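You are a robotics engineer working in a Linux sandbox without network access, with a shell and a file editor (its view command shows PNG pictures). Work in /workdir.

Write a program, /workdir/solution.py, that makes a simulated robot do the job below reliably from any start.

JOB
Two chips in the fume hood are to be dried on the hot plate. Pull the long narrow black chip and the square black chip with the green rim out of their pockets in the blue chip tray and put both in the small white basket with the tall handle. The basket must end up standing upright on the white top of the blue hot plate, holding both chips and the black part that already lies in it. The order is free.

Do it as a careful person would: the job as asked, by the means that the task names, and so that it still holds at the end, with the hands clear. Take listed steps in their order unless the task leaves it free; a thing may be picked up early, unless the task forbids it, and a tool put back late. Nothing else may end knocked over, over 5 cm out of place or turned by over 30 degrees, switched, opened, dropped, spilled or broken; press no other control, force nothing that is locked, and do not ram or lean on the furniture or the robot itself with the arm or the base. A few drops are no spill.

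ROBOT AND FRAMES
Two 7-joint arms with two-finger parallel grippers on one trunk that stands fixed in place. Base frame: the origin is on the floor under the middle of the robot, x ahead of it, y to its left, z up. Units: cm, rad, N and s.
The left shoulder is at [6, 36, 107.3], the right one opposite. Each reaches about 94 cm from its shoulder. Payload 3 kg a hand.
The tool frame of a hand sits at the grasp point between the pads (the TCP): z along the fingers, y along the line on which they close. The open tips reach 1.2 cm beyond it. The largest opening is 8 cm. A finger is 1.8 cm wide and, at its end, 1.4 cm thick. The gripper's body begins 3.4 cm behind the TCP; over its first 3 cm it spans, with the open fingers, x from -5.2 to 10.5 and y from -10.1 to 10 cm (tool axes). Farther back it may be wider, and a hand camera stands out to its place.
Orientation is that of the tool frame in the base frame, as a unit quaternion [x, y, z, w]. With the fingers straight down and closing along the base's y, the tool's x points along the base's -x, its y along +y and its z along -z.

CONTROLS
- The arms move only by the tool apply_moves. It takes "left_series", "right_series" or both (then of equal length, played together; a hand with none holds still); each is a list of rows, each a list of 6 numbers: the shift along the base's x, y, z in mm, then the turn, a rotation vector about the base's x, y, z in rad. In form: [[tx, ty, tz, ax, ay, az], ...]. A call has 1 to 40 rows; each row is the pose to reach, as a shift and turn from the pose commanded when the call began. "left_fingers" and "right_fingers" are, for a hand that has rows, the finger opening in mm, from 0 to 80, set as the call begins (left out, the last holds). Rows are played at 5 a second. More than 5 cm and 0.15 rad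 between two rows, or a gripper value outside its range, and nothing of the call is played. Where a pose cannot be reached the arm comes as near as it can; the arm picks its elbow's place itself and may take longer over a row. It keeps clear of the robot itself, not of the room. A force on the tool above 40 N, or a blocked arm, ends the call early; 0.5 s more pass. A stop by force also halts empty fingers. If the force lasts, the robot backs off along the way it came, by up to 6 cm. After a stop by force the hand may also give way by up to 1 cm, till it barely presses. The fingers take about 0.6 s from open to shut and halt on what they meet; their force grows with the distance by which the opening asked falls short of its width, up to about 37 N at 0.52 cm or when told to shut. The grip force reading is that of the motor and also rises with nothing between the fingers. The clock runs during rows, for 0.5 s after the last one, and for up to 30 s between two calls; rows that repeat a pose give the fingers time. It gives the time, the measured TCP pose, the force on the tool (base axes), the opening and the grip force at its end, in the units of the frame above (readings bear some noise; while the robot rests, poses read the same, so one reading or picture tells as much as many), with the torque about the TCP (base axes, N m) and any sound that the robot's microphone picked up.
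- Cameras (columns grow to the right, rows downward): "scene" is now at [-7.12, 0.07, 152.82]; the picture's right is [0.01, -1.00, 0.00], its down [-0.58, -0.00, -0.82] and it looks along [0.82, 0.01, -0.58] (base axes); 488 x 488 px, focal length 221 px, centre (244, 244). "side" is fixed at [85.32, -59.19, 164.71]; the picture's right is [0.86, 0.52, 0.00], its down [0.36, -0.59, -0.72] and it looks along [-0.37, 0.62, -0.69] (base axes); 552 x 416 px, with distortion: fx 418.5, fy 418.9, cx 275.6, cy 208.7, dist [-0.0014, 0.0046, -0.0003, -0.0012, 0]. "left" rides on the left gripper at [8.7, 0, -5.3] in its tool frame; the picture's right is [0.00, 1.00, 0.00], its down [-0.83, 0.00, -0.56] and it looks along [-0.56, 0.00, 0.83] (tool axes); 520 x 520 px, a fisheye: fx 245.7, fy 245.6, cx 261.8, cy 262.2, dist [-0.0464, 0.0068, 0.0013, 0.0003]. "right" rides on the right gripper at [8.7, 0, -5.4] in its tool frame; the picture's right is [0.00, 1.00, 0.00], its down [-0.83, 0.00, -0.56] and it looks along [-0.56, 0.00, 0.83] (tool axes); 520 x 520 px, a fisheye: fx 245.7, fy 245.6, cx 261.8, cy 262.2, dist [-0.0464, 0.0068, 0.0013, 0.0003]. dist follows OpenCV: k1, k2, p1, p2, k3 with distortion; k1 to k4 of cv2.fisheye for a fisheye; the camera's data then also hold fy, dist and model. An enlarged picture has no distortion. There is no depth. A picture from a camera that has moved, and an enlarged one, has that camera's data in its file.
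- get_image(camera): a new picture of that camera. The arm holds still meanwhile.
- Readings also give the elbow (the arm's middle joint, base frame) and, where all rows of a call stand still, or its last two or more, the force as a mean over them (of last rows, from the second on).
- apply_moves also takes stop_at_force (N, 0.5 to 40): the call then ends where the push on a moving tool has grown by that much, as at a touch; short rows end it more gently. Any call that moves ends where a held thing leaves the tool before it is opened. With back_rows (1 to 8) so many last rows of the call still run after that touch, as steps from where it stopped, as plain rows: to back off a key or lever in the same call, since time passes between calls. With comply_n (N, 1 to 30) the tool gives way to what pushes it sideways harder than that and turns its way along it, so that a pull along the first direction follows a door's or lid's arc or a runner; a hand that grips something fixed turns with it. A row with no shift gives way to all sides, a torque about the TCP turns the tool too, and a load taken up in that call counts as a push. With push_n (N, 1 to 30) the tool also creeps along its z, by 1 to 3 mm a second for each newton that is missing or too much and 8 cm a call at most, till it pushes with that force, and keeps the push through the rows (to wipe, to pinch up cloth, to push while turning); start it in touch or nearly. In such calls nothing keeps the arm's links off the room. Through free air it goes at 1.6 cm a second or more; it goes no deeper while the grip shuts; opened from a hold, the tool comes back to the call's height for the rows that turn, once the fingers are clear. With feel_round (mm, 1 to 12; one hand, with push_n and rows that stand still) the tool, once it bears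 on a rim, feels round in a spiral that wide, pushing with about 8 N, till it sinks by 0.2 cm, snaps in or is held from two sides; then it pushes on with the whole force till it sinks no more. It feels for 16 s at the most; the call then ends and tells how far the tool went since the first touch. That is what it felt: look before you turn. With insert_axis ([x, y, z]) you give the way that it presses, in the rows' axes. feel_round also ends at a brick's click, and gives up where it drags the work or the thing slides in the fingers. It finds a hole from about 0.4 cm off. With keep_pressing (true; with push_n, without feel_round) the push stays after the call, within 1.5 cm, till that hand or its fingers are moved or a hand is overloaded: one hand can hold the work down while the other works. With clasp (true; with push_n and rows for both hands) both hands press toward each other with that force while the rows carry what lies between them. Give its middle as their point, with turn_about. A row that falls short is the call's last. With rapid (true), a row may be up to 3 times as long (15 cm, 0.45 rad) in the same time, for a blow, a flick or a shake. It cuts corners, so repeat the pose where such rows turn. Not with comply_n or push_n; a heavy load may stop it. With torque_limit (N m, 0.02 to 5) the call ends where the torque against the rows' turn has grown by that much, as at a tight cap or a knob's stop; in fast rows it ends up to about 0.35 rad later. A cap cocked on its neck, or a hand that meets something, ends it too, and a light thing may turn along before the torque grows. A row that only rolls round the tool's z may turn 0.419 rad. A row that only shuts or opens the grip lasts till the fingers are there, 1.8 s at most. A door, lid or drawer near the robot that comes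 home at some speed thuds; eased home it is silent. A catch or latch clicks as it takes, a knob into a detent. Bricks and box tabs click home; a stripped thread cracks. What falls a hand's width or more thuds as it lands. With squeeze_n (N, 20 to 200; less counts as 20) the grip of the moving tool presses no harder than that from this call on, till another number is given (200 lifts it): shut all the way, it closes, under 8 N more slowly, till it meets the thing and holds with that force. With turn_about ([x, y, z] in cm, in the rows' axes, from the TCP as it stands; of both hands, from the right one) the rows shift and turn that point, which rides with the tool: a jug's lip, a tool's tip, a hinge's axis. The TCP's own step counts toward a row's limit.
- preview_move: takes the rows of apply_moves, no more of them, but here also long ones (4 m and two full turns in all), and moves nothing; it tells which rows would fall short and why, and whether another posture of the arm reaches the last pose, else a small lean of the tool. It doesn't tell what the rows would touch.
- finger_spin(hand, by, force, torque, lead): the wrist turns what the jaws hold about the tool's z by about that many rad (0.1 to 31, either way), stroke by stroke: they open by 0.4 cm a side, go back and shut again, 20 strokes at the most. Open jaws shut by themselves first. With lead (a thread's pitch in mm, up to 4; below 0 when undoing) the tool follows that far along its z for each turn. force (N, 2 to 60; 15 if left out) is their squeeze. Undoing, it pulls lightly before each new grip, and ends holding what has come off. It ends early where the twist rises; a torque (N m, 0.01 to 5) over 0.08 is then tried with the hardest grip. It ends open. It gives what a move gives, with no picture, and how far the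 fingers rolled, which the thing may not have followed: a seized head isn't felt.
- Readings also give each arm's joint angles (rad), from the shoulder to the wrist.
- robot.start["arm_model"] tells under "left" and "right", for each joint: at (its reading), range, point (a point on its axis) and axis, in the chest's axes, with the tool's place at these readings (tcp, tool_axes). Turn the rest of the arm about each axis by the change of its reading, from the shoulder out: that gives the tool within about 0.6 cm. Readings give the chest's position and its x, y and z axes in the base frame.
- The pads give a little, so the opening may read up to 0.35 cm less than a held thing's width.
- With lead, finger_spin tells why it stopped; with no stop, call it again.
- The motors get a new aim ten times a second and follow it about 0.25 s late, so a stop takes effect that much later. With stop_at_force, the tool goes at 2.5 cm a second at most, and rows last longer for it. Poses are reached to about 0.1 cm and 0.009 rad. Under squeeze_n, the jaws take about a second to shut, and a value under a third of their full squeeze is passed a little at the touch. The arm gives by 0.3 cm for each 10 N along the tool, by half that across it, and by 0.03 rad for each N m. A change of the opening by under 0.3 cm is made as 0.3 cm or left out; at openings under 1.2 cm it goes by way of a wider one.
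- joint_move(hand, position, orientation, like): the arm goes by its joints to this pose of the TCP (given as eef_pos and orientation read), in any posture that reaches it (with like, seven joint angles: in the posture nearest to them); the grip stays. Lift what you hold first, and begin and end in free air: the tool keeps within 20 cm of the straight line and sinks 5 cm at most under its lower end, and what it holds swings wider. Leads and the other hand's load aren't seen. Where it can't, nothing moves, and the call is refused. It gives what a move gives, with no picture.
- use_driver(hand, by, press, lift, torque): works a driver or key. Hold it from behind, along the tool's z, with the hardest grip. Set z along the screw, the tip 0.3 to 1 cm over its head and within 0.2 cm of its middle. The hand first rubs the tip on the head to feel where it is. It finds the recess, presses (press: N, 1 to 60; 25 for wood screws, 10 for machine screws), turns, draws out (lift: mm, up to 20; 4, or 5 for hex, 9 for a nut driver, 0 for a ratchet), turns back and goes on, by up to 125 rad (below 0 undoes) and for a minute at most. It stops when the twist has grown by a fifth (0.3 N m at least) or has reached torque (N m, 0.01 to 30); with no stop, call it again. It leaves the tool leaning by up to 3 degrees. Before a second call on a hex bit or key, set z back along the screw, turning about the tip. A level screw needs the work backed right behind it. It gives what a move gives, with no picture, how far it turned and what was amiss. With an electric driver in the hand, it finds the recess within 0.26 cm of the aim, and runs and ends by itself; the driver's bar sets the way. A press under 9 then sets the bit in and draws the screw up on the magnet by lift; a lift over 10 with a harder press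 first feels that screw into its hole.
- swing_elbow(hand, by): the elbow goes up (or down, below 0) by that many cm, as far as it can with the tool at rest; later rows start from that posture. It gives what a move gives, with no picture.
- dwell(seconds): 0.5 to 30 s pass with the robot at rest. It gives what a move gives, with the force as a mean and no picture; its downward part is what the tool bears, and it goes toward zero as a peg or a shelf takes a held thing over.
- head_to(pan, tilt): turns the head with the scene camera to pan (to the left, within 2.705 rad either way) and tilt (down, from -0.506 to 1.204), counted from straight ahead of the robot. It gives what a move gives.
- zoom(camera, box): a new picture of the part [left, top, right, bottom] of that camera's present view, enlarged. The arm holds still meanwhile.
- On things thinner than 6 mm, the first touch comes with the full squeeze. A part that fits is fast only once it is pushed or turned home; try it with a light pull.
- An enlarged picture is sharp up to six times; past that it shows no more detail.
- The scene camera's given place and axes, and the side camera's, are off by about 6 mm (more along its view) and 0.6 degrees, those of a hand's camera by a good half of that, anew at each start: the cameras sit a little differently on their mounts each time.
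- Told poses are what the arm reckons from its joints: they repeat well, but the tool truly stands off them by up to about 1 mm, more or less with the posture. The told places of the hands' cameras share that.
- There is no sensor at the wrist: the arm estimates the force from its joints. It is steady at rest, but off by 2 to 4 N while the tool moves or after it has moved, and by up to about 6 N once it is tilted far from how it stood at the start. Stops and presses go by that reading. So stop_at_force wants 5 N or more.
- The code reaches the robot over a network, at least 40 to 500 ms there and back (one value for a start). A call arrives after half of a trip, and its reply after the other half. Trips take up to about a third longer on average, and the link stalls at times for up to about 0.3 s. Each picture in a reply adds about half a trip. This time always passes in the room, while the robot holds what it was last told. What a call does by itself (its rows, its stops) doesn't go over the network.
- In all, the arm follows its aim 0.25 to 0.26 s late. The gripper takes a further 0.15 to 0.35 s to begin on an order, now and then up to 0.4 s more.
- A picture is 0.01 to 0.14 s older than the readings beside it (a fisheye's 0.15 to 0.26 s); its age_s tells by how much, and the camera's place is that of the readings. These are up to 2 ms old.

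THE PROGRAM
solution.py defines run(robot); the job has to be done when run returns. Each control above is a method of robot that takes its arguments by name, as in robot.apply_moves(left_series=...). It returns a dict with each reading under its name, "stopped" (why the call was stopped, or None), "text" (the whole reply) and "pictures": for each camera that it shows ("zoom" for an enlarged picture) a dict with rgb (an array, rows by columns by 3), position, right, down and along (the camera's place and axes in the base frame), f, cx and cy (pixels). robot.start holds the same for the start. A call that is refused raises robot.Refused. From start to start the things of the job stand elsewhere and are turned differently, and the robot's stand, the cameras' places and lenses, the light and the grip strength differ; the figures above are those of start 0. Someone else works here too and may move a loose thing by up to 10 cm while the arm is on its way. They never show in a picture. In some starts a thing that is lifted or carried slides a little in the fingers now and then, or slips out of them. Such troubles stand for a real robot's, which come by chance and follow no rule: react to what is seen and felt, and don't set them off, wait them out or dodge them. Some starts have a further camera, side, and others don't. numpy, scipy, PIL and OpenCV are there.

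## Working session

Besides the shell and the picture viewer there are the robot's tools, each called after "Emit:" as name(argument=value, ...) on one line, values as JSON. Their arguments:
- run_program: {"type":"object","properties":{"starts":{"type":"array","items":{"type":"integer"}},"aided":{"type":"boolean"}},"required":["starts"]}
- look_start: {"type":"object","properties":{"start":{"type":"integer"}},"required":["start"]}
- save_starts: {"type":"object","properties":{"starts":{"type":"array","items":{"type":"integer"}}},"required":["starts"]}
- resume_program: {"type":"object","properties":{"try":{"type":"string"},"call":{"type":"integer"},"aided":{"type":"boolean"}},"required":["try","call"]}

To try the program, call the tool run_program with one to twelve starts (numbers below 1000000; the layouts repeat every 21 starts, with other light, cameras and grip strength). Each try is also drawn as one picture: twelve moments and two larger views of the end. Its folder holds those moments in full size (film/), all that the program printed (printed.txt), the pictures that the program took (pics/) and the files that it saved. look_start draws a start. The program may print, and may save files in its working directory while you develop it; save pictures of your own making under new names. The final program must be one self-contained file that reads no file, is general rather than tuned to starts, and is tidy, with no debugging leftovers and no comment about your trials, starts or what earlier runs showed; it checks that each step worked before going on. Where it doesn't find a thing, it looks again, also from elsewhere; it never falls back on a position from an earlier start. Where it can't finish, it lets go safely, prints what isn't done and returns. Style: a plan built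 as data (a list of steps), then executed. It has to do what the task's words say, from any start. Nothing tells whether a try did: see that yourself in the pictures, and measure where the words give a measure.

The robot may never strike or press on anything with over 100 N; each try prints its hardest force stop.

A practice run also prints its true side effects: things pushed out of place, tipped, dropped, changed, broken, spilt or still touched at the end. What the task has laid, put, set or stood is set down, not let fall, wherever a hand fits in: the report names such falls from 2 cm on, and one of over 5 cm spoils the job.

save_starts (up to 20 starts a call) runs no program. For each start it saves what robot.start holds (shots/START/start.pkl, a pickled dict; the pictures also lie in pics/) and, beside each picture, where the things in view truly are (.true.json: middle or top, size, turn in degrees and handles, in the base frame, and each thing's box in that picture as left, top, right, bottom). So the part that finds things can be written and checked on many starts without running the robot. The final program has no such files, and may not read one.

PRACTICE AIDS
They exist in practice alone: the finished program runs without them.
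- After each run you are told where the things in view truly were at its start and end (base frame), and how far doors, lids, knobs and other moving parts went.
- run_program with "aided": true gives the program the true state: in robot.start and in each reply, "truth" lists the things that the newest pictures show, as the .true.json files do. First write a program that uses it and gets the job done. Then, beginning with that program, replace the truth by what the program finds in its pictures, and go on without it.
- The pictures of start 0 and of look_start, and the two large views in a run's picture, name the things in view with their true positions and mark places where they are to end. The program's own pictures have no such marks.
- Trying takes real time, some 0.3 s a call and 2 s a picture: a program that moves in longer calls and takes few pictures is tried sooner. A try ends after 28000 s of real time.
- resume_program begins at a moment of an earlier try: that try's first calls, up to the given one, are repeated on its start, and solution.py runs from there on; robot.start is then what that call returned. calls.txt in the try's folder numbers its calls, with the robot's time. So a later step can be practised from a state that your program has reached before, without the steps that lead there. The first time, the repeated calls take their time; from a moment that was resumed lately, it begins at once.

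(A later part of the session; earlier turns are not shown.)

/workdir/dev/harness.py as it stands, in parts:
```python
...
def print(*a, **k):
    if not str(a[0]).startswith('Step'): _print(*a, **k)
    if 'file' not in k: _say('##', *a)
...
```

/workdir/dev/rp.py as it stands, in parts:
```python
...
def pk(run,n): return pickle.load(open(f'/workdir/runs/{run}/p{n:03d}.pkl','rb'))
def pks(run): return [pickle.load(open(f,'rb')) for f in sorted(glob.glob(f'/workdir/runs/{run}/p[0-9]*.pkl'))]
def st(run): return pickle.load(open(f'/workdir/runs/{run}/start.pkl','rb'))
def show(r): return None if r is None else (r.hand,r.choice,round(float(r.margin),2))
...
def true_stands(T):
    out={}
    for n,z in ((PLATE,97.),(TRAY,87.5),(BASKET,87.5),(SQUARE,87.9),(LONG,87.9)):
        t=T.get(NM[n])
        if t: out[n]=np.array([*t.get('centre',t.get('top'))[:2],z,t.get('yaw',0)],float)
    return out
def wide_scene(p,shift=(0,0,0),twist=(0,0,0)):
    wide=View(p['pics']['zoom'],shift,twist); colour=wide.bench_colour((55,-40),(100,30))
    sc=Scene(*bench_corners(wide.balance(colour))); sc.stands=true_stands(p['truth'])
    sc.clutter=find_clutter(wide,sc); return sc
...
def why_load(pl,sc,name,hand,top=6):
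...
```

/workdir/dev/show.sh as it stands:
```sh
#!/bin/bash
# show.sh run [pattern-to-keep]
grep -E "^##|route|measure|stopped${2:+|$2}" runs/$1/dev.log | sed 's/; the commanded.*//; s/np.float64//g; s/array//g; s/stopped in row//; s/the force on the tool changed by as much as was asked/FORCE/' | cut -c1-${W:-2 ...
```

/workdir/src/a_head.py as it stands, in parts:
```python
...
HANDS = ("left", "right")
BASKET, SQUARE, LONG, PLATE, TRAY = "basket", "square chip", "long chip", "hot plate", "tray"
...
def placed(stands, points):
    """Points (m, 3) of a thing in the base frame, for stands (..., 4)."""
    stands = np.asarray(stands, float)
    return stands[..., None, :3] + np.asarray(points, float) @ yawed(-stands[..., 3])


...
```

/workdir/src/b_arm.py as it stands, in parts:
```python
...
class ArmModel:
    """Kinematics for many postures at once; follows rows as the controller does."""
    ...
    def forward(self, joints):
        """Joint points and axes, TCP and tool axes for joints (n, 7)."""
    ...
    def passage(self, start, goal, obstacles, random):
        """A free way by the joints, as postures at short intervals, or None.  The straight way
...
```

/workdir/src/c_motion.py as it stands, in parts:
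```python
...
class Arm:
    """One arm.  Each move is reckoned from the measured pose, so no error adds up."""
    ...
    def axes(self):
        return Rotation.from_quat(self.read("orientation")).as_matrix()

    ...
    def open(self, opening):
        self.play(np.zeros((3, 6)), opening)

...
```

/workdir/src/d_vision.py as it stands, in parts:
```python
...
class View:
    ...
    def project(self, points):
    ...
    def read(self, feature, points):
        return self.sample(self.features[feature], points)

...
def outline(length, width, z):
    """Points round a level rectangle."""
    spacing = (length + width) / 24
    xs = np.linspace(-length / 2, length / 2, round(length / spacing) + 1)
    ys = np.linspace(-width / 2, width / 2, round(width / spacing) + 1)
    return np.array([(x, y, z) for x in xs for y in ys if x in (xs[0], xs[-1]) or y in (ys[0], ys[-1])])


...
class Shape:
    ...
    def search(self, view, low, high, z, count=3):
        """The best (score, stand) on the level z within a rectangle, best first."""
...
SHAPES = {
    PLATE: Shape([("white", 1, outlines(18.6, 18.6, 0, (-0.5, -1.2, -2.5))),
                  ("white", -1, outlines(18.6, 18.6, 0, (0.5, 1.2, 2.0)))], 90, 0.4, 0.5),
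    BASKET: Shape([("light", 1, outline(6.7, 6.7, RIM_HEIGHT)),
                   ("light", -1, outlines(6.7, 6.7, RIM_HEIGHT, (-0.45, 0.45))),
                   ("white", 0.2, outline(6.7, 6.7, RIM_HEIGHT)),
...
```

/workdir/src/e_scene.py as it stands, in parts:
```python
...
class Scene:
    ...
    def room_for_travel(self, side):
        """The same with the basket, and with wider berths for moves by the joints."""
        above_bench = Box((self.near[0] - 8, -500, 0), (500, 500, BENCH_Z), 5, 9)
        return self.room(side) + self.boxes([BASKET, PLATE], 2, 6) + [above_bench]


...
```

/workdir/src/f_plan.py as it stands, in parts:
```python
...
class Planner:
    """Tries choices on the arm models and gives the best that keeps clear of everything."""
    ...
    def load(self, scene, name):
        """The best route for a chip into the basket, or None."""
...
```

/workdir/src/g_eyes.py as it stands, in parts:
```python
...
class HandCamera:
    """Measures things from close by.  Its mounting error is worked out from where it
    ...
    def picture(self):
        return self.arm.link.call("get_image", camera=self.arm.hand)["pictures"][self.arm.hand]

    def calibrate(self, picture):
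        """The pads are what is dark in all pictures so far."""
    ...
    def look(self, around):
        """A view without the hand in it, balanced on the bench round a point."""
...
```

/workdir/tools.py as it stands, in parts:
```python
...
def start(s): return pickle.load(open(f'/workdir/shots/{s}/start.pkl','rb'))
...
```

```bash
cd /workdir && cat dev/v1.py dev/v2.py dev/rp.py; grep -n -B3 -A1 "found None" runs/020_start62/dev.log | head -12 | cut -c1-200; grep -n -B3 -A1 "found None" runs/020_start55/dev.log | head -12 | cut -c1-200;  dev/show.sh 020_start55
```

```text
exec(open('/workdir/dev/rp.py').read())
class FakeLink:
    def __init__(s,reading): s.reading=dict(reading); s.next=None
    def call(s,control,**a):
        s.reading.update(s.next['reading']); return {'pictures':s.next['pics']}
def replay(run,hook):
    S=st(run); link=FakeLink(S); arms={h:Arm(link,h) for h in HANDS}; cams={h:HandCamera(arms[h]) for h in HANDS}
    for p in pks(run):
        h=p['args'].get('camera')
        if h not in HANDS: continue
        link.next=p; link.reading.update(p['reading'])
        if 'measure' in p: hook(p,cams[h],arms[h])
        else: cams[h].picture()
if __name__=='__main__':
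  for run in sys.argv[1:]:
    print(run)
    def hook(p,cam,arm):
        name=p['measure']; sc=Scene(None,None,p['stands']); T=p['true']
        if T is None: T=true_stands(p['truth']).get(name)
        if T is None: T=true_stands({t['name']:t for q in pks(run) for t in q['truth'].values()}).get(name)
        f=cam.measure(name,p['expected'],sc); R=yawed(-arm.pose[3]); sh,tw=cam.shift.copy(),cam.twist.copy()
        cam.shift[:]=0; cam.twist[:]=0; keep=cam.calibrate; cam.calibrate=lambda p:None
        g=cam.measure(name,p['expected'],sc); cam.shift,cam.twist,cam.calibrate=sh,tw,keep
        e=lambda f: None if f is None else (R@(f-T)[:3])[:2]
        print('  ',p['n'],arm.hand[0],name[:4],'tilt %.0f'%arm.pose[4],'cal',e(f),'raw',e(g),'shift',sh,len(cam.pairs))
    replay(run,hook)
__name__='x'; exec(open('/workdir/dev/v1.py').read())
from PIL import ImageDraw
def crop(view,name,stands,half=6,size=380,label=''):
    c=view.project(stands[0][:3]+[0,0,2*(name==BASKET)]); r=np.linalg.norm(view.project(stands[0][:3]+view.axes[0]*half+[0,0,2*(name==BASKET)])-c)
    im=Image.fromarray(np.nan_to_num(view.rgb).astype(np.uint8)).transform((size,size),Image.EXTENT,(c[0]-r+.5,c[1]-r+.5,c[0]+r+.5,c[1]+r+.5),Image.BICUBIC); d=ImageDraw.Draw(im)
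    for s,col in zip(stands,('red','lime')):
        if s is None: continue
        pts={BASKET:outline(7,7,3.95),SQUARE:outline(3.5,3.5,0.4),LONG:outline(3.7,1.4,0.8),PLATE:outline(17.6,17.6,0)}[name]
        for u in (view.project(placed(s,pts))-c+r)*size/(2*r): d.ellipse([u[0]-1,u[1]-1,u[0]+1,u[1]+1],fill=col)
    d.text((3,3),label,fill='red'); return im
def sheet(ims,cols,out='/tmp/s.png'):
    w,h=ims[0].size; S=Image.new('RGB',(w*cols,h*((len(ims)+cols-1)//cols)))
    for i,im in enumerate(ims): S.paste(im,(i%cols*w,i//cols*h))
    S.save(out)
def tr(p,run,name):
    T=p.get('true') if p.get('measure')==name else None
    if T is None: T=true_stands(p['truth']).get(name)
    if T is None:
        for q in pks(run):
            T=true_stands(q['truth']).get(name)
            if T is not None: break
    return T
if sys.argv[0].endswith('v2.py'):
  ims=[]
  for a in sys.argv[1:]:
    run,ns=a.split(':'); ns=list(map(int,ns.split(',')))
    def hook(p,cam,arm):
        name=p['measure']; v=cam.look(p['expected'])
        if p['n'] in ns:
            T=tr(p,run,name); s,f=SHAPES[name].search(v,T[:2]-3,T[:2]+3,p['expected'][2],2)[0]
            ims.append(crop(v,name,[T,f],6 if name==BASKET else 4,label='%s %d %.2f'%(run,p['n'],s)))
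    replay(run,hook)
  sheet(ims,4)
"""offline replay helpers"""
import sys,os,time,pickle,glob; sys.path.insert(0,'/workdir')
from tools import *
exec(''.join(open(f).read() for f in sorted(glob.glob('/workdir/src/*.py'))))
np.set_printoptions(precision=2,suppress=True,linewidth=200)
def pk(run,n): return pickle.load(open(f'/workdir/runs/{run}/p{n:03d}.pkl','rb'))
def pks(run): return [pickle.load(open(f,'rb')) for f in sorted(glob.glob(f'/workdir/runs/{run}/p[0-9]*.pkl'))]
def st(run): return pickle.load(open(f'/workdir/runs/{run}/start.pkl','rb'))
def show(r): return None if r is None else (r.hand,r.choice,round(float(r.margin),2))
NM={BASKET: 'dipping basket', SQUARE: 'ball grid chip', LONG: 'long chip', PLATE: 'blue hot plate top', TRAY:'chip tray'}
def true_stands(T):
    out={}
    for n,z in ((PLATE,97.),(TRAY,87.5),(BASKET,87.5),(SQUARE,87.9),(LONG,87.9)):
        t=T.get(NM[n])
        if t: out[n]=np.array([*t.get('centre',t.get('top'))[:2],z,t.get('yaw',0)],float)
    return out
def wide_scene(p,shift=(0,0,0),twist=(0,0,0)):
    wide=View(p['pics']['zoom'],shift,twist); colour=wide.bench_colour((55,-40),(100,30))
    sc=Scene(*bench_corners(wide.balance(colour))); sc.stands=true_stands(p['truth'])
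    sc.clutter=find_clutter(wide,sc); return sc
def why(model,sc,path,legs,joints):
    room=sc.room(model.side); names=['plate','clutter','sash','bench','lwall','rwall','trunk','other']
    out=[]; q=np.array([joints],float)
    for leg,extra in enumerate(legs):
        a,b=path[leg],path[leg+1]; n=int(max(np.abs(b-a)[:3].max()/3,np.abs(b-a)[3:].max()/10))+1; worst=(9,'')
        for i in range(1,n+1):
            q,miss=model.solve(q,(a+(b-a)*i/n)[None]); c,r=model.balls(q)
            lim=np.minimum(q-model.range[:,0],model.range[:,1]-q)[0]
            cand=[((lim.min()-0.08)/0.25,'j%d'%(lim.argmin()+1)),((q[0,3]-0.68)/0.25,'straight'),(1 if miss[0]<0.5 else -1,'miss')]
            for nm,o in zip(names+['x%d'%k for k in range(len(extra))],room+extra):
                cand.append((o.clearance(c,r)[0],nm+'@%d'%(o.distance(c)-r)[0].argmin()))
            worst=min(worst,min(cand))
        out.append('%.1f%s'%worst if worst[0]<1 else '.')
    return ' '.join(out)
def why_load(pl,sc,name,hand,top=6):
    chip,basket=sc.stands[name],sc.stands[BASKET]; model=pl.models[hand]
    choices=list(itertools.product(GRIPS[name].headings,(0,-20,20),(False,)))
    paths=np.array([load_path(name,chip,basket,*c) for c in choices])
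    legs=[sc.boxes([BASKET])]*(paths.shape[1]-5)+[sc.lying()]*4
    J,M=model.enter(paths,[sc.room(model.side)+e for e in legs])
    for c,p,j,m in zip(choices,paths,J,M):
        if c[1]==0: print('  ',hand,c,'h %.0f'%p[0,3],'%.2f'%m,j,why(model,sc,p,legs,j))
240-  158 joint r t=292.5 [79.21, -13.41, 109.46] F [-3.5, 0.6, -0.1] w 3.92 g 0.0   
241-  159 apply r t=295.1 [79.28, -13.45, 109.48] F [-3.0, -1.0, -0.8] w 5.92 g 0.0 {'right_fingers': 59.0}  
242-      find basket fish span 6 score 0.11 no
243:    measure right basket found None ERR None
244-## Setback: the basket is not where it was
--
262-  174 joint r t=322.5 [79.25, -13.41, 109.48] F [-3.6, -0.6, 0.2] w 5.92 g 0.0   
263-  175 apply r t=324.1 [79.28, -13.47, 109.49] F [-3.9, -0.9, 0.2] w 5.92 g 0.1 {'right_fingers': 59.0}  
264-      find basket fish span 6 score -0.13 no
265:    measure right basket found None ERR None
266-## Setback: the basket is not where it was
--
191-  127 joint r t=174.5 [82.41, -33.89, 109.49] F [-2.1, 0.4, -0.2] w 3.9 g 0.1   
192-  128 apply r t=176.1 [82.42, -33.99, 109.5] F [-1.3, 1.5, 0.0] w 5.9 g 0.0 {'right_fingers': 59.0}  
193-      find basket fish span 6 score 0.29 no
194:    measure right basket found None ERR None
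195-## Setback: the basket is not where it was
## Step: check the head's camera against a hand's
    route right (0, 0, 10, 17) margin 1.00 [ 0.97  0.3  -0.68  1.96  0.23  0.96  0.18] cpu 3
    measure right square chip found [ 57.61 -15.98  87.9   -0.39] ERR [ 0.11  0.02 -0.39]
## Step: lay the long chip in the basket
    route right (180, -20, False) margin 1.00 [ 0.91  0.56 -0.58  1.62  0.34  1.07  0.48] cpu 14
    measure right long chip found [ 63.16  -6.45  87.9  166.11] ERR [ 0.06 -0.05  1.11]
    measure right basket found [ 81.85 -34.17  87.5   10.89] ERR [ 0.05  0.05 -0.11]
## Step: lay the square chip in the basket
    route right (0, 0, False) margin 0.94 [-0.67  0.53  1.12  1.95 -0.56  1.03  0.71] cpu 20
    measure right square chip found [ 57.51 -15.88  87.9    0.39] ERR [0.01 0.02 0.39]
    measure right basket found [  81.75  -34.17   87.5  -169.5 ] ERR [-0.05  0.05 -0.5 ]
## Step: stand the basket on the hot plate
    route right (([69.6 , 16.9 , 97.  , 70.86]), 0, 50, (60.0)) margin 1.00 [-0.6   0.5   0.65  1.81 -0.5   0.08  0.15] cpu 26
    measure right basket found None ERR None
## Setback: the basket is not where it was
## Step: stand the basket on the hot plate
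    route right (([69.6 , 16.85, 97.  , 70.86]), 0, 35, (60.0)) margin 0.72 [-0.79  0.65  0.97  1.65 -0.72  0.55  0.24] cpu 32
    measure right basket found [ 81.78 -34.23  87.5   10.5 ] ERR [-0.03 -0.01 -0.5 ]
## Done: the basket stands on the hot plate with both chips.
```

```bash
cd /workdir && cat > dev/v1.py <<'E'
exec(open('/workdir/dev/rp.py').read())
from PIL import ImageDraw
class FakeLink:
    def __init__(s,reading): s.reading=dict(reading); s.next=None
    def call(s,control,**a):
        s.reading.update(s.next['reading']); return {'pictures':s.next['pics']}
def replay(run,hook):
    S=st(run); link=FakeLink(S); arms={h:Arm(link,h) for h in HANDS}; cams={h:HandCamera(arms[h]) for h in HANDS}
    for h in HANDS: cams[h].calibrate(S['pictures'][h])
    for p in pks(run):
        h=p['args'].get('camera')
        if h not in HANDS: continue
        link.next=p; link.reading.update(p['reading'])
        if 'measure' in p: hook(p,cams[h],arms[h])
        else: cams[h].calibrate(cams[h].picture())
def crop(view,name,stands,half=6,size=380,label=''):
    c=view.project(stands[0][:3]+[0,0,2*(name==BASKET)]); r=np.linalg.norm(view.project(stands[0][:3]+view.axes[0]*half+[0,0,2*(name==BASKET)])-c)
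    im=Image.fromarray(np.nan_to_num(view.rgb).astype(np.uint8)).transform((size,size),Image.EXTENT,(c[0]-r+.5,c[1]-r+.5,c[0]+r+.5,c[1]+r+.5),Image.BICUBIC); d=ImageDraw.Draw(im)
    for s,col in zip(stands,('red','lime')):
        if s is None: continue
        pts={BASKET:outline(6.7,6.7,3.0),SQUARE:outline(3.5,3.5,0.4),LONG:outline(3.7,1.4,0.8),PLATE:outline(17.6,17.6,0)}[name]
        for u in (view.project(placed(s,pts))-c+r)*size/(2*r): d.ellipse([u[0]-1,u[1]-1,u[0]+1,u[1]+1],fill=col)
    d.text((3,3),label,fill='red'); return im
def sheet(ims,cols,out='/tmp/s.png'):
    w,h=ims[0].size; S=Image.new('RGB',(w*cols,h*((len(ims)+cols-1)//cols)))
    for i,im in enumerate(ims): S.paste(im,(i%cols*w,i//cols*h))
    S.save(out)
def tr(p,run,name):
    T=p.get('true') if p.get('measure')==name else None
    if T is None: T=true_stands(p['truth']).get(name)
    return p['expected'] if T is None else T
E
cat > dev/v2.py <<'E'
exec(open('/workdir/dev/v1.py').read())
ims=[]
for a in sys.argv[1:]:
    run,ns=a.split(':'); ns=list(map(int,ns.split(',')))
    def hook(p,cam,arm):
        name=p['measure']
        if p['n'] in ns:
            v=cam.look(p['expected'])
            T=tr(p,run,name); s,f=SHAPES[name].search(v,T[:2]-3,T[:2]+3,p['expected'][2],2)[0]
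            ims.append(Image.fromarray(p['pics'][arm.hand]['rgb']).resize((380,380)))
            ims.append(crop(v,name,[T,f],7 if name==BASKET else 4,label='%s %d %.2f'%(run,p['n'],s)))
    replay(run,hook)
sheet(ims,4)
E
python3 dev/v2.py 020_start62:160 020_start55:129 020_start59:183,121; grep -n "survey" runs/020_start59/dev.log | sed -n 7,9p | cut -c1-400
```

```text
198:    survey {'hot ': ([59.5, 16.6, 97.0, 0.4], [-0.5, -0.4, 0]), 'tray': ([50.3, -11.2, 87.5, 0.0], None), 'bask': ([69.3, -18.4, 87.5, 22.5], [-0.0, 0.3, 0]), 'squa': ([47.6, -16.1, 87.9, -0.8], [0.0, 0.1, 0]), 'long': ([56.4, -23.0, 87.9, 172.5], [-0.3, 0.3, 0])}
256:    survey {'hot ': ([59.5, 16.6, 97.0, 0.4], [-0.5, -0.4, 0]), 'tray': ([50.3, -11.2, 87.5, 0.0], None), 'bask': ([47.6, -27.8, 87.5, 5.6], [0.1, 0.3, 1]), 'squa': ([47.6, -16.1, 87.9, -0.8], [0.0, 0.1, 0]), 'long': ([56.4, -23.0, 87.9, 172.9], [-0.3, 0.3, 1])}
313:    survey {'hot ': ([59.4, 16.7, 97.0, 0.8], [-0.6, -0.3, 1]), 'tray': ([50.3, -11.2, 87.5, 0.0], None), 'bask': ([47.7, -27.8, 87.5, 6.0], [0.2, 0.3, 0]), 'squa': ([47.6, -16.1, 87.9, 0.0], [0.0, 0.1, 1]), 'long': ([56.4, -23.0, 87.9, 172.5], [-0.3, 0.3, 0])}
```

View /tmp/s.png

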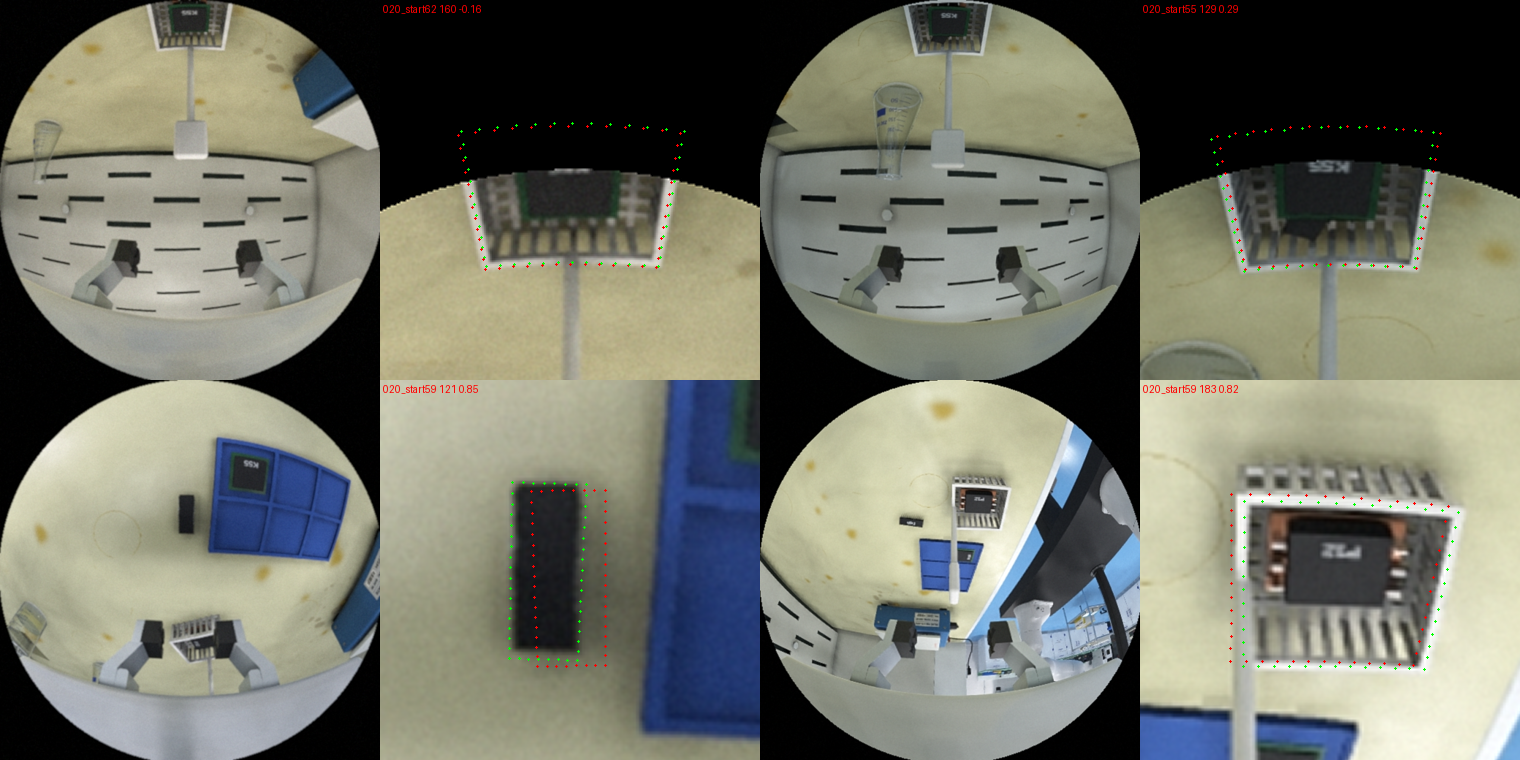

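```bash
cd /workdir && cat > dev/t4.py <<'E'
exec(open('/workdir/dev/rp.py').read())
run=sys.argv[1]; S=st(run); models={h:ArmModel(h,S) for h in HANDS}; pl=Planner(models)
ps=[p for p in pks(run) if 'zoom' in p['pics'] and p['n']>=int(sys.argv[2])]
p=ps[0]; print(p['n'],p['args'])
sc=wide_scene(p); print(sc.stands, sc.near, sc.far)
for name in (LONG,SQUARE):
    print(name, show(pl.load(sc,name)))
    for h in HANDS: why_load(pl,sc,name,h)
Image.fromarray(np.hstack([np.array(Image.fromarray(p['pics']['zoom']['rgb']).resize((800,400))),np.array(Image.fromarray(np.clip(sc.clutter.gaps[::-1,::-1]*25,0,255).astype(np.uint8)).convert('RGB').resize((800,400)))])).save('/tmp/s.png')
E
grep -n "" runs/020_start59/calls.txt | sed -n '134,150p' | cut -c1-120; python3 dev/t4.py 020_start59 135
```

```text
134:134 203.9 s joint_move
135:135 205.6 s joint_move
136:136 207.2 s joint_move
137:137 208.9 s joint_move
138:138 210.4 s joint_move
139:139 210.4 s zoom
140:140 211.6 s zoom
141:141 212.4 s zoom
142:142 213.2 s zoom
143:143 221.4 s joint_move
144:144 223.3 s joint_move
145:145 224.9 s joint_move
146:146 226.6 s joint_move
147:147 229.2 s joint_move
148:148 231.5 s apply_moves
149:149 231.6 s get_image
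150:150 233.1 s apply_moves
139 {'camera': 'scene', 'box': [63, 211, 448, 320]}
{'hot plate': array([ 60.,  17.,  97., -90.]), 'tray': array([ 50.2, -11.3,  87.5, -91. ]), 'basket': array([ 69.4, -18.6,  87.5,  23. ]), 'square chip': array([ 47.6, -16.2,  87.9, -91. ]), 'long chip': array([ 56.7, -23.3,  87.9,  -8. ])} [ 38. -87.] [112.   49.5]
long chip None
   left (0, 0, False) h -8 -1.00 [ 0.81  1.2   0.05  0.4  -0.05  1.55  0.7 ] 0.2straight 1.0other@2 1.0straight 0.5straight 0.2straight 0.2straight 0.4other@2 0.3other@2 0.4other@2 0.2straight
   left (180, 0, False) h 172 -6.91 [ 1.25  0.79 -0.53  1.22  0.39  1.23  3.73] -6.9j7 -6.8j7 -6.8j7 -6.9j7 -6.3j7 -1.9straight -2.7straight -2.7straight -2.7straight -2.6straight
   right (0, 0, False) h -8 -0.35 [ 0.91  0.2  -0.72  2.11  0.17  0.88  0.23] -0.1sash@11 0.3sash@11 0.1sash@11 -0.0sash@10 -0.1sash@10 -0.1sash@10 -0.0sash@11 0.4sash@11 0.1sash@11 -1.0miss
   right (180, 0, False) h 172 -0.06 [ 1.1  -0.11 -0.82  2.41 -0.11  0.81 -2.64] 0.3sash@11 0.4sash@11 0.3sash@10 0.1sash@9 -0.5sash@10 0.3sash@10 0.3sash@11 0.7sash@11 0.4sash@11 0.1sash@10
square chip ('left', (90, -20, False), 0.88)
   left (0, 0, False) h -91 0.21 [ 0.62  0.62  0.42  1.47 -0.26  1.11 -0.5 ] 0.7sash@11 . . . . 0.5sash@11 0.2straight 0.2straight 0.5other@2 0.5other@2 0.5other@2 0.2straight
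   left (90, 0, False) h -1 0.20 [ 0.77  0.55  0.09  1.51 -0.05  1.08  0.85] . . . . . 0.6sash@11 0.2straight 0.2straight 0.6straight 0.6other@2 0.6other@2 0.2straight
   left (180, 0, False) h 89 -0.88 [ 1.42  0.4  -0.64  1.86  0.28  0.98  2.22] -1.5j7 -1.5j7 -1.4j7 -0.7j7 -0.9j7 -1.0j7 -0.4j7 0.2straight 0.0other@2 0.0other@2 0.0other@2 0.1other@2
   left (270, 0, False) h 179 -7.61 [ 1.52  0.42 -0.63  1.82  0.29  0.99  3.9 ] -7.2j7 -6.7j7 -7.2j7 -7.1j7 -7.3j7 -7.4j7 -6.7j7 0.2straight 0.2other@2 0.2other@2 0.2other@2 0.2straight
   right (0, 0, False) h -91 -0.12 [-0.7  -0.37  1.04  2.52  0.42  0.86  1.61] -0.6j7 -0.5j7 -1.0miss -1.0miss -1.0j7 -1.3j7 -0.6j7 0.2sash@11 0.5sash@11 . . -0.2sash@11
   right (90, 0, False) h -1 -0.08 [-1.16  0.31  1.58  2.31 -0.41  0.88  0.71] 0.6sash@10 . -1.0miss . 0.9sash@10 0.6sash@9 -0.0sash@10 -0.0sash@10 -0.1j3 -0.4j3 -0.4j3 -0.0sash@10
   right (180, 0, False) h 89 -0.00 [-1.21  0.31  1.77  2.38 -0.4   0.87 -0.72] 0.4sash@11 . 0.2sash@11 0.2sash@11 0.2sash@11 0.5sash@9 -0.4sash@11 -0.4sash@11 -0.5sash@11 1.0sash@11 0.6sash@11 -0.5sash@11
   right (270, 0, False) h 179 -0.02 [ 0.81 -0.28 -0.32  2.62 -0.12  0.8  -2.53] 0.2sash@11 0.2sash@11 0.6sash@11 . . . -0.1sash@10 -0.1sash@10 -0.1sash@11 0.4sash@11 0.1sash@11 -0.1sash@10
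```

View /tmp/s.png

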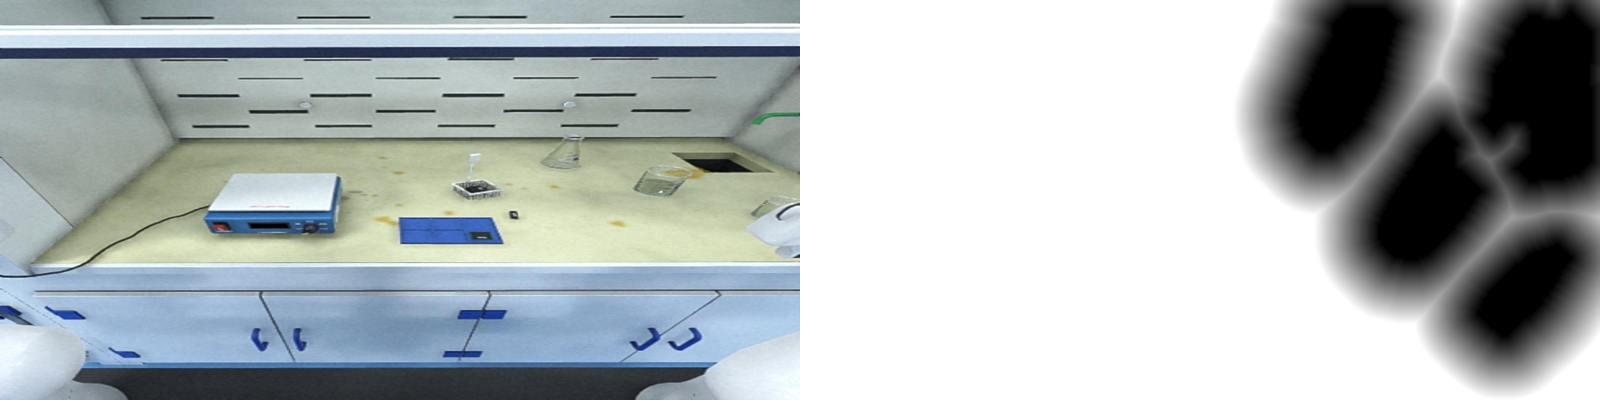

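```bash
cd /workdir && for s in 58 63; do echo == $s; grep -v "^      find" runs/020_start$s/dev.log | sed 's/; the commanded.*//' | grep -v -E "joint|survey" | awk '/lay the square/{c++} c==1' | cut -c1-150 | head -42; done; echo == 61; grep -v "^      find" runs/020_start61/dev.log | sed 's/; the commanded.*//' | grep -B9 -A9 "blocked" | grep -v survey | cut -c1-190
```

```text
== 58
## Step: lay the square chip in the basket
    route right (90, 0, False) margin 1.00 [ 0.48  0.46  0.09  1.67 -0.05  1.02 -0.98] cpu 31
  110 apply r t=184.4 [62.94, -0.55, 98.18] F [0.4, 1.0, -0.1] w 4.64 g 0.0 {'right_fingers': 46.0}  
    measure right square chip found [62.94 -5.69 87.9   0.  ] ERR [0.14 0.01 0.  ]
  112 apply r t=186.5 [62.94, -5.44, 91.34] F [-0.4, 2.1, 0.5] w 4.64 g 0.0   
  113 apply r t=188.1 [62.95, -5.34, 90.03] F [0.4, 2.2, 0.3] w 4.64 g 0.1 {'stop_at_force': 8}  
  114 apply r t=189.4 [62.95, -5.33, 89.81] F [-0.3, 2.0, -0.5] w 4.64 g 0.0   
  115 apply r t=190.7 [62.98, -5.33, 89.65] F [0.0, 2.2, 1.2] w 4.64 g 0.4   
  116 apply r t=192.0 [62.99, -5.33, 89.61] F [-0.5, 2.1, 4.2] w 4.66 g 0.4   
  117 apply r t=193.4 [62.98, -5.32, 89.47] F [-0.5, 1.6, 15.0] w 4.66 g 0.7   
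      truth ball grid chip [62.9, -5.7, 88.1] -91.0 tilt 0
      truth chip tray [64.9, -1.0, 87.8] -91.0 tilt 0
  118 apply r t=196.0 [63.13, -5.36, 89.4] F [0.3, 2.6, 12.5] w 3.8 g 19.6 {'right_fingers': 0.0}  
## Setback: the fingers do not hold the square chip
      truth ball grid chip [62.4, -5.7, 88.1] -91.0 tilt 0
      truth chip tray [64.4, -1.1, 87.8] -91.0 tilt 0
  119 apply r t=198.1 [63.11, -5.39, 89.41] F [-0.6, 2.0, 0.1] w 4.81 g 0.0 {'right_fingers': 48.0}  
      truth ball grid chip [61.4, -5.7, 88.1] -90.0 tilt 0
      truth chip tray [63.5, -0.9, 87.8] -89.0 tilt 0
  120 apply r t=200.6 [62.91, -5.36, 98.23] F [-1.4, 1.5, -0.6] w 4.81 g 0.2   
== 63
## Step: lay the square chip in the basket
    route right (0, 0, False) margin 1.00 [ 1.01  0.38 -0.64  1.89  0.27  0.96  0.23] cpu 22
  79 apply r t=133.1 [62.81, -10.78, 98.09] F [0.9, -1.3, 1.6] w 4.64 g 0.0 {'right_fingers': 46.0}  
    measure right square chip found [ 57.55 -10.9   87.9    0.36] ERR [-0.05  0.    0.36]
  81 apply r t=135.7 [57.82, -10.85, 91.44] F [-0.1, 0.5, 0.9] w 4.64 g 0.1   
  82 apply r t=137.3 [57.86, -10.92, 89.92] F [-1.2, -1.1, 0.0] w 4.64 g 0.0 {'stop_at_force': 8}  
  83 apply r t=138.8 [57.82, -10.93, 89.8] F [-0.2, 0.3, 0.6] w 4.64 g 0.1   
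  84 apply r t=140.2 [57.82, -10.91, 89.7] F [-0.8, -1.8, 4.7] w 4.64 g 0.1   
      truth chip tray [60.1, -5.8, 87.8] -90.0 tilt 0
  85 apply r t=141.6 [57.84, -10.89, 89.66] F [-3.4, -3.7, 18.2] w 4.64 g 0.1   
  86 apply r t=142.9 [57.9, -10.89, 89.71] F [-0.8, -0.5, 0.9] w 4.48 g 0.1 {'right_fingers': 0.0} stopped in row 1 (right hand): the force on the too
## Setback: the fingers do not hold the square chip
      truth chip tray [60.1, -5.9, 87.8] -90.0 tilt 0
  87 apply r t=145.6 [57.88, -10.9, 98.1] F [-0.1, -0.4, 0.6] w 4.48 g 0.1   
== 61
      truth chip tray [50.0, -11.0, 87.8] -90.0 tilt 0
  3 apply l t=3.9 [24.0, 17.62, 122.05] F [-0.9, -2.9, -0.8] w 8.01 g 0.0   
  4 apply l t=6.7 [21.98, 42.02, 114.03] F [-1.3, -0.1, -0.6] w 8.01 g 0.2   
  6 apply r t=8.8 [23.99, -32.3, 124.89] F [0.9, -0.7, -0.3] w 8.01 g 0.0   
      truth power module [55.6, -35.2, 88.6] -135.0 tilt 0
  7 apply r t=10.8 [21.98, -42.01, 114.07] F [0.7, 0.7, 0.5] w 8.01 g 0.0   
## Step: check the head's camera against a hand's
    route left (0, 0, 10, 17) margin 1.00 [ 1.26  0.62 -0.57  1.48  0.35  1.14  0.62] cpu 4
  13 joint l t=19.7 [23.82, 38.76, 107.45] F [-0.5, -1.0, -0.4] w 8.01 g 0.1  stopped (left hand): the arm was blocked
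## Setback: the left arm was stopped on its way: stopped (left hand): the arm was blocked
  14 joint l t=22.6 [24.21, 39.77, 109.89] F [-0.6, -0.4, 0.1] w 8.01 g 0.1   
  15 joint l t=23.8 [22.67, 40.82, 110.17] F [-1.1, -0.7, -1.1] w 8.01 g 0.0   
  16 joint l t=24.9 [21.53, 42.71, 112.01] F [0.0, -1.0, -0.2] w 8.01 g 0.0   
  17 joint l t=26.2 [22.26, 43.31, 118.29] F [0.1, 0.1, -0.9] w 8.01 g 0.1   
  18 joint l t=27.4 [21.98, 42.0, 113.98] F [-1.1, -0.7, -1.5] w 8.01 g 0.1   
## Step: check the head's camera against a hand's
    route left (0, 0, 10, 17) margin 1.00 [ 0.01  0.72  0.91  1.53 -0.59  1.19  1.02] cpu 10
  24 joint l t=36.5 [21.27, 42.19, 107.41] F [-0.1, -0.8, 0.2] w 8.01 g 0.0   
```

```bash
cd /workdir && cat > dev/pinch.py <<'E'
import re,sys,glob
for d in sorted(sum([glob.glob('/workdir/runs/'+a) for a in sys.argv[1:]],[])):
    try: L=[l for l in open(d+'/dev.log') if not l.startswith('      find')]
    except: continue
    i=0; tray=None
    while i<len(L):
        if 'measure' in L[i] and 'square' in L[i] and i+2<len(L):
            j=i+1; rows=[]; t0=None; t1=None
            for k in range(i,-1,-1):
                m=re.search(r'truth chip tray \[([-\d.]+), ([-\d.]+)',L[k])
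                if m: t0=t1=(float(m[1]),float(m[2])); break
            while j<len(L) and not L[j].startswith('## Step') and 'measure' not in L[j]:
                m=re.match(r'\s+(\d+) apply (.) t=\S+ \[(.*?)\] F \[(.*?)\] w (\S+) g (\S+) (.*)',L[j])
                if m: rows.append((int(m[1]),m[2],eval(m[3]),eval(m[4]),float(m[5]),float(m[6]),m[7]))
                m=re.search(r'truth chip tray \[([-\d.]+), ([-\d.]+)',L[j])
                if m: t1=(float(m[1]),float(m[2]))
                j+=1
            g=[k for k,r in enumerate(rows) if "fingers': 0.0" in r[6]]
            if g:
                k=g[0]; e=re.search(r'ERR \[(.*?)\]',L[i]); h=[x for x in L[:i] if 'route' in x][-1]
                print(d[-11:],rows[k][0],rows[k][1],re.search(r'\((-?\d+),',h)[1].rjust(4),'touch %.2f %4.1f press %.2f %4.1f grip %.2f %4.1f w %.2f'%(rows[k-2][2][2],rows[k-2][3][2],rows[k-1][2][2],rows[k-1][3][2],rows[k][2][2],rows[k][3][2],rows[k][4]),'then',[r[4] for r in rows[k+1:k+3]],'2nd',[(rows[q][2][2],rows[q][4],rows[q+2][4] if q+2<len(rows) else 0) for q in g[1:2]],'tray',t0 and '%.1f'%((t1[0]-t0[0])**2+(t1[1]-t0[1])**2)**.5,'STOP' if 'stopped' in rows[k][6] else '')
        i+=1
E
python3 dev/pinch.py '018*' '019*' '020*'
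```

```text
018_start44 125 l  180 touch 89.70  3.6 press 89.66 12.3 grip 89.67 11.9 w 3.39 then [3.39, 3.39] 2nd [(89.49, 3.39, 3.39)] tray 0.5 
018_start46 94 l  180 touch 89.47  8.9 press 89.45 18.1 grip 89.45 16.5 w 3.39 then [3.39, 3.39] 2nd [(89.63, 0.0, 4.0)] tray 0.3 
018_start46 143 l  270 touch 89.08 -0.1 press 89.57 -1.1 grip 89.58 -0.5 w 0.00 then [3.92, 3.92] 2nd [] tray 0.1 
018_start46 179 l  270 touch 88.81  3.9 press 88.83  6.5 grip 88.83  4.4 w 3.42 then [3.42, 3.42] 2nd [] tray 0.1 
018_start47 129 l  270 touch 89.63  7.6 press 89.60 17.1 grip 89.58 12.1 w 3.40 then [3.4, 3.4] 2nd [(89.49, 3.4, 3.4)] tray 0.3 
018_start50 128 l  270 touch 89.66  9.1 press 89.62 19.1 grip 89.60 15.9 w 3.39 then [3.39, 3.39] 2nd [(89.51, 3.41, 3.41)] tray 0.3 
018_start51 126 l  270 touch 89.61  2.8 press 89.57 15.4 grip 89.57 15.0 w 3.40 then [3.38, 3.38] 2nd [(89.39, 3.4, 3.4)] tray 0.3 
018_start52 115 r    0 touch 89.67  3.7 press 89.63 16.7 grip 89.62 17.7 w 3.41 then [3.41, 3.41] 2nd [(89.45, 3.41, 3.41)] tray 0.3 
019_start44 88 l    0 touch 89.70  2.5 press 89.66 14.1 grip 89.66 13.1 w 3.39 then [3.39, 3.39] 2nd [(89.44, 3.42, 3.42)] tray 0.4 
019_start45 90 r   90 touch 89.69  3.5 press 89.65 19.5 grip 89.59 18.9 w 3.41 then [3.41, 3.41] 2nd [(89.45, 3.41, 3.41)] tray 0.3 
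019_start53 121 l  270 touch 89.70  2.5 press 89.68 12.4 grip 89.64 12.5 w 3.39 then [3.39, 3.39] 2nd [(89.53, 3.42, 3.42)] tray 0.1 
020_start48 87 l  270 touch 89.70  7.6 press 89.68 17.1 grip 89.63 18.2 w 3.40 then [3.4, 3.4] 2nd [(89.48, 3.4, 3.4)] tray 0.4 
020_start49 87 l  270 touch 89.68  2.7 press 89.65 15.7 grip 89.62 13.8 w 3.39 then [3.39, 3.39] 2nd [(89.57, 3.39, 3.39)] tray 0.3 
020_start54 88 r    0 touch 89.65  6.3 press 89.63 16.6 grip 89.61 16.7 w 3.39 then [3.39, 3.39] 2nd [(89.4, 3.42, 3.42)] tray 0.1 
020_start55 87 r    0 touch 89.71  3.8 press 89.67 21.9 grip 89.69 20.1 w 3.39 then [3.39, 3.39] 2nd [(89.46, 3.41, 3.41)] tray 0.0 
020_start56 121 l    0 touch 89.69  7.6 press 89.67 20.1 grip 89.66 19.5 w 3.40 then [3.38, 3.38] 2nd [(89.48, 3.42, 3.42)] tray 0.4 
020_start57 123 l  270 touch 89.72  2.9 press 89.70 12.8 grip 89.68 14.5 w 3.41 then [3.41, 3.41] 2nd [(89.48, 3.41, 3.41)] tray 0.5 
020_start58 118 r   90 touch 89.61  4.2 press 89.47 15.0 grip 89.40 12.5 w 3.80 then [4.81, 4.81] 2nd [] tray 1.5 
020_start58 143 r    0 touch 89.69  3.5 press 89.64 16.7 grip 89.60 14.6 w 3.38 then [3.38, 3.38] 2nd [(89.55, 3.44, 3.44)] tray 0.5 
020_start59 359 l  270 touch 89.67  8.6 press 89.66 17.7 grip 89.63 15.6 w 3.39 then [3.39, 3.39] 2nd [(89.46, 3.39, 3.39)] tray 0.1 
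020_start60 92 l  270 touch 89.64  5.4 press 89.61 14.8 grip 89.59 13.3 w 3.38 then [3.38, 3.38] 2nd [(89.4, 3.42, 3.42)] tray 0.5 
020_start61 98 l  270 touch 89.64  5.1 press 89.61 14.3 grip 89.63 14.4 w 3.39 then [3.39, 3.39] 2nd [(89.43, 3.42, 3.42)] tray 0.6 
020_start62 118 r    0 touch 89.62  3.5 press 89.60 15.3 grip 89.57 13.3 w 3.40 then [3.4, 3.4] 2nd [(89.38, 3.4, 3.4)] tray 0.1 
020_start63 110 r   90 touch 89.71  6.8 press 89.68 19.9 grip 89.64 16.6 w 3.40 then [3.4, 3.4] 2nd [(89.45, 3.4, 3.4)] tray 0.3 
```

```bash
cd /workdir && cat mkexp.py; sed -n 8,20p runs/020_start61/calls.txt; cat > /tmp/a.py <<'E'
exec(open('/workdir/dev/rp.py').read())
run='020_start61'; S=st(run); m=ArmModel('left',S); print(m.range.T, m.points, m.tcp)
p=pk(run,9); sc=wide_scene(p); sc.doubt=2.5
q0=np.array(p['reading']['left_joint angles']); print(q0)
way=m.passage(q0,np.array([1.26,0.62,-0.57,1.48,0.35,1.14,0.62]),sc.room_for_travel(1),np.random.default_rng(0))
for q in [q0]+way:
    P,A,t,R=m.forward(q[None]); print(q,t[0],R[0][:,2],'elbow',P[0,3],'wrist',P[0,4])
E
python3 /tmp/a.py; ls runs/020_start61/film
```

```text
import sys,glob
s=''.join(open(f).read() for f in sorted(glob.glob('/workdir/src/*.py')))
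s+=open('/workdir/dev/harness.py').read().replace('@TRUTH@','True')
s+=open(sys.argv[1]).read()
open('/workdir/solution.py','w').write(s); compile(s,'solution.py','exec')
8 11.2 s get_image
9 11.7 s zoom
10 13.3 s zoom
11 14.5 s zoom
12 15.8 s zoom
13 19.7 s joint_move
14 22.6 s joint_move
15 23.8 s joint_move
16 24.9 s joint_move
17 26.2 s joint_move
18 27.4 s joint_move
19 27.8 s get_image
20 28.3 s zoom
[[-2.86 -1.73 -2.86  0.1  -2.86 -0.58 -3.65]
 [ 2.86  1.73  2.86  3.04  2.86  3.12  2.08]] [[  6.01  35.99 107.3 ]
 [  6.01  35.99 107.3 ]
 [-16.33  28.07 128.2 ]
 [-10.71  23.99 132.65]
 [ 24.38   9.56 142.79]
 [ 24.38   9.56 142.79]
 [ 32.84   7.16 132.08]] [ 32.84   7.16 122.08]
[-0.27 -1.35 -0.05  2.81 -0.05  1.68 -0.28]
[-0.27 -1.35 -0.05  2.81 -0.05  1.68 -0.28] [ 21.98  42.   114.03] [-0.  0. -1.] elbow [-22.09  28.8  122.29] wrist [ 13.56  39.55 134.76]
[-0.   -0.85 -0.31  2.75  0.03  1.76 -0.1 ] [ 23.77  38.92 107.08] [-0.46 -0.33 -0.82] elbow [-12.55  38.43 134.05] wrist [ 25.73  45.25 128.58]
[ 0.41 -0.48 -0.25  2.56  0.11  1.57  0.08] [ 33.07  28.15 105.39] [-0.53 -0.12 -0.84] elbow [  0.03  40.83 139.03] wrist [ 36.53  32.46 127.2 ]
[ 0.86 -0.06 -0.19  2.35  0.19  1.41  0.26] [32.97  9.99 98.31] [-0.53  0.17 -0.83] elbow [ 11.22  32.37 139.33] wrist [ 38.03  10.97 120.21]
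[ 1.14  0.26 -0.3   1.97  0.27  1.27  0.44] [38.28 -6.08 97.  ] [-0.35  0.12 -0.93] elbow [ 14.82  22.75 135.82] wrist [ 39.39  -3.03 119.26]
[ 1.26  0.62 -0.57  1.48  0.35  1.14  0.62] [ 54.   -15.47  99.5 ] [ 0. -0. -1.] elbow [ 17.59  14.49 128.98] wrist [ 46.79 -10.25 120.16]
00_0s.png
01_13s.png
02_37s.png
03_55s.png
04_72s.png
05_89s.png
06_114s.png
07_141s.png
08_166s.png
09_197s.png
10_245s.png
11_288s.png
```

```bash
cd /workdir && cat > /tmp/e1.py <<'E'
import numpy as np
from scipy.spatial.transform import Rotation
def run(robot):
    print(robot.start['text'][:900])
    for pos,z,like in (([23.77,38.92,107.08],None,[0,-0.85,-0.31,2.75,0.03,1.76,-0.1]),):
        r=robot.joint_move(hand='left',position=POS,orientation=ORI,like=like)
        print(r['text'])
        r=robot.dwell(seconds=1); print(r['text'][:700])
        robot.head_to(pan=1.1,tilt=0.9); robot.get_image(camera='scene')
E
cat > /tmp/a.py <<'E'
exec(open('/workdir/dev/rp.py').read())
run='020_start61'; S=st(run); m=ArmModel('left',S)
P,A,t,R=m.forward(np.array([[0,-0.85,-0.31,2.75,0.03,1.76,-0.1]]))
open('/workdir/solution.py','w').write('POS=%s\nORI=%s\n'%(t[0].tolist(),Rotation.from_matrix(R[0]).as_quat().tolist())+open('/tmp/e1.py').read())
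E
python3 /tmp/a.py
```

```text
(no output)
```

Emit:
resume_program(try="020_start61", call=13, aided=true)

```text
start 61: the program ran to its end; ended at 25 s after 4 calls; force stops 0; side effects: none; picture: runs/021_start61/film.png
truly, at the start (base frame, cm): long chip middle [51.9, -9.5, 88.5], turned -46.0 degrees; dipping basket middle [55.5, -35.3, 95.2], turned -135.0 degrees; ball grid chip middle [47.5, -16.0, 88.1], turned -90.0 degrees; blue hot plate top top [60.0, 17.0, 97.0], turned -90.0 degrees; blue hot plate heat dial middle [46.7, 10.6, 92.2], turned to 0.0 degrees (shut 0.0, open 240.0); blue hot plate power switch middle [47.2, 24.4, 92.5], turned to -13.0 degrees (shut -13.0, open 13.0); blue hot plate middle [59.0, 17.0, 92.2], turned -90.0 degrees; chip tray middle [50.0, -11.0, 87.8], turned -90.0 degrees
truly, at the end (base frame, cm): long chip middle [51.9, -9.5, 88.5], turned -46.0 degrees; dipping basket middle [55.5, -35.3, 95.2], turned -135.0 degrees; ball grid chip middle [47.5, -16.0, 88.1], turned -90.0 degrees; blue hot plate top top [60.0, 17.0, 97.0], turned -90.0 degrees; blue hot plate plug middle [34.8, 57.4, 103.0], turned -90.0 degrees; blue hot plate cord middle [44.0, 43.3, 89.6]; blue hot plate power switch middle [47.2, 24.4, 92.5], turned to -13.0 degrees (shut -13.0, open 13.0); blue hot plate heat dial middle [46.7, 10.6, 92.2], turned to 0.0 degrees (shut 0.0, open 240.0); power module middle [55.6, -35.2, 88.6], turned -135.0 degrees; blue hot plate middle [59.0, 17.0, 92.2], turned -90.0 degrees
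truly, parts that move: blue hot plate heat dial turns from 0 (shut) to 240 (open) degrees: 0 at the start, 0 to 0 on the way, 0 at the end; blue hot plate power switch turns from -13 (shut) to 13 (open) degrees: -13 at the start, -13 to -13 on the way, -13 at the end
, 107.45]
left_orientation: [-0.019, 0.959, -0.164, -0.232]
left_wrist_force: [-0.5, -1.0, -0.4]
left_wrist_torque: [0.15, 0.08, -0.09]
left_gripper_width: 8.01
left_grasp_force: 0.1
left_joint angles: [-0.024, -0.873, -0.279, 2.756, 0.045, 1.758, -0.113]
left_elbow: [-13.09, 37.8, 133.69]
right_eef_pos: [21.98, -42.02, 114.06]
right_orientation: [0.0, 1.0, 0.0, 0.0]
right_wrist_force: [-0.7, -0.1, 0.8]
right_wrist_torque: [-0.11, -0.08, -0.06]
right_gripper_width: 8.01
right_grasp_force: 0.1
right_joint angles: [0.026, -1.384, -0.202, 2.801, -0.202, 1.719, -0.042]
right_elbow: [-23.5, -38.41, 121.1]
the left wrist leant on something, up to 48 N
chest position: [0.01, -0.01, 107.3]
chest axes: [[1.0, -0.0001, 0.0001], [0.0001, 1.0, 0.0], [-0.0001, 0.0, 1.0]]
head pan, tilt: [0.002, 0.649]
stops so far: 1
stopped (left hand): the arm was blocked; the 
time: 20.9
left_eef_pos: [23.86, 38.8, 107.39]
left_orientation: [-0.02, 0.958, -0.163, -0.235]
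left_wrist_force: [0.0, -0.2, -0.6]
left_wrist_torque: [0.1, 0.08, -0.09]
left_gripper_width: 8.01
left_grasp_force: 0.0
left_joint angles: [-0.024, -0.862, -0.279, 2.752, 0.044, 1.758, -0.113]
left_elbow: [-12.9, 37.82, 133.91]
right_eef_pos: [21.98, -42.03, 114.05]
right_orientation: [0.0, 1.0, 0.0, 0.0]
right_wrist_force: [-0.6, -0.4, 0.7]
right_wrist_torque: [-0.15, -0.03, -0.01]
right_gripper_width: 8.01
right_grasp_force: 0.0
right_joint angles: [0.026, -1.384, -0.202, 2.801, -0.202, 1.717, -0.042]
right_elbow: [-23.5, -38.53, 121.11]
the left wrist leant on something, up to 20 N
chest position: [-0.0, -0.02, 107.3]
chest axes: [[1.0, 0.0, 0.0001], [0.0, 1.0, 0.0001], [-0.0001, -0.0001, 1.0]]
head pan, tilt: [0.002, 0.649]
stops so far: 2
stopped (left hand): the arm was blocked; the commanded pose is now the measured one
time: 22.7
left_eef_pos: [23.86, 38.8, 107.39]
left_orientation: [-0.02, 0.958, -0.163, -0.235]
left_wrist_force: [0.0, -0.2, -0.6]
left_mean force: [0.02, -0.19, -0.58]
left_wrist_torque: [0.09, 0.08, -0.09]
left_gripper_width: 8.01
left_grasp_force: 0.0
left_joint angles: [-0.024, -0.862, -0.279, 2.752, 0.044, 1.758, -0.113]
left_elbow: [-12.9, 37.82, 133.91]
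right_eef_pos: [21.98, -42.03, 114.05]
right_orientation: [0.0, 1.0, 0.0, 0.0]
right_wrist_force: [-0.4, -0.3, 0.6]
right_mean force: [-0.5, -0.39, 0.59]
right_wrist_torque: [-0.13, 0.0, -0.04]
right_gripper_width: 8.01
right_grasp_force: 0.2
right_joint angles: [0.026, -1.384, -0.202, 2.801, -0.202, 1.717, -0.042]
right_elbow: [-23.5
```

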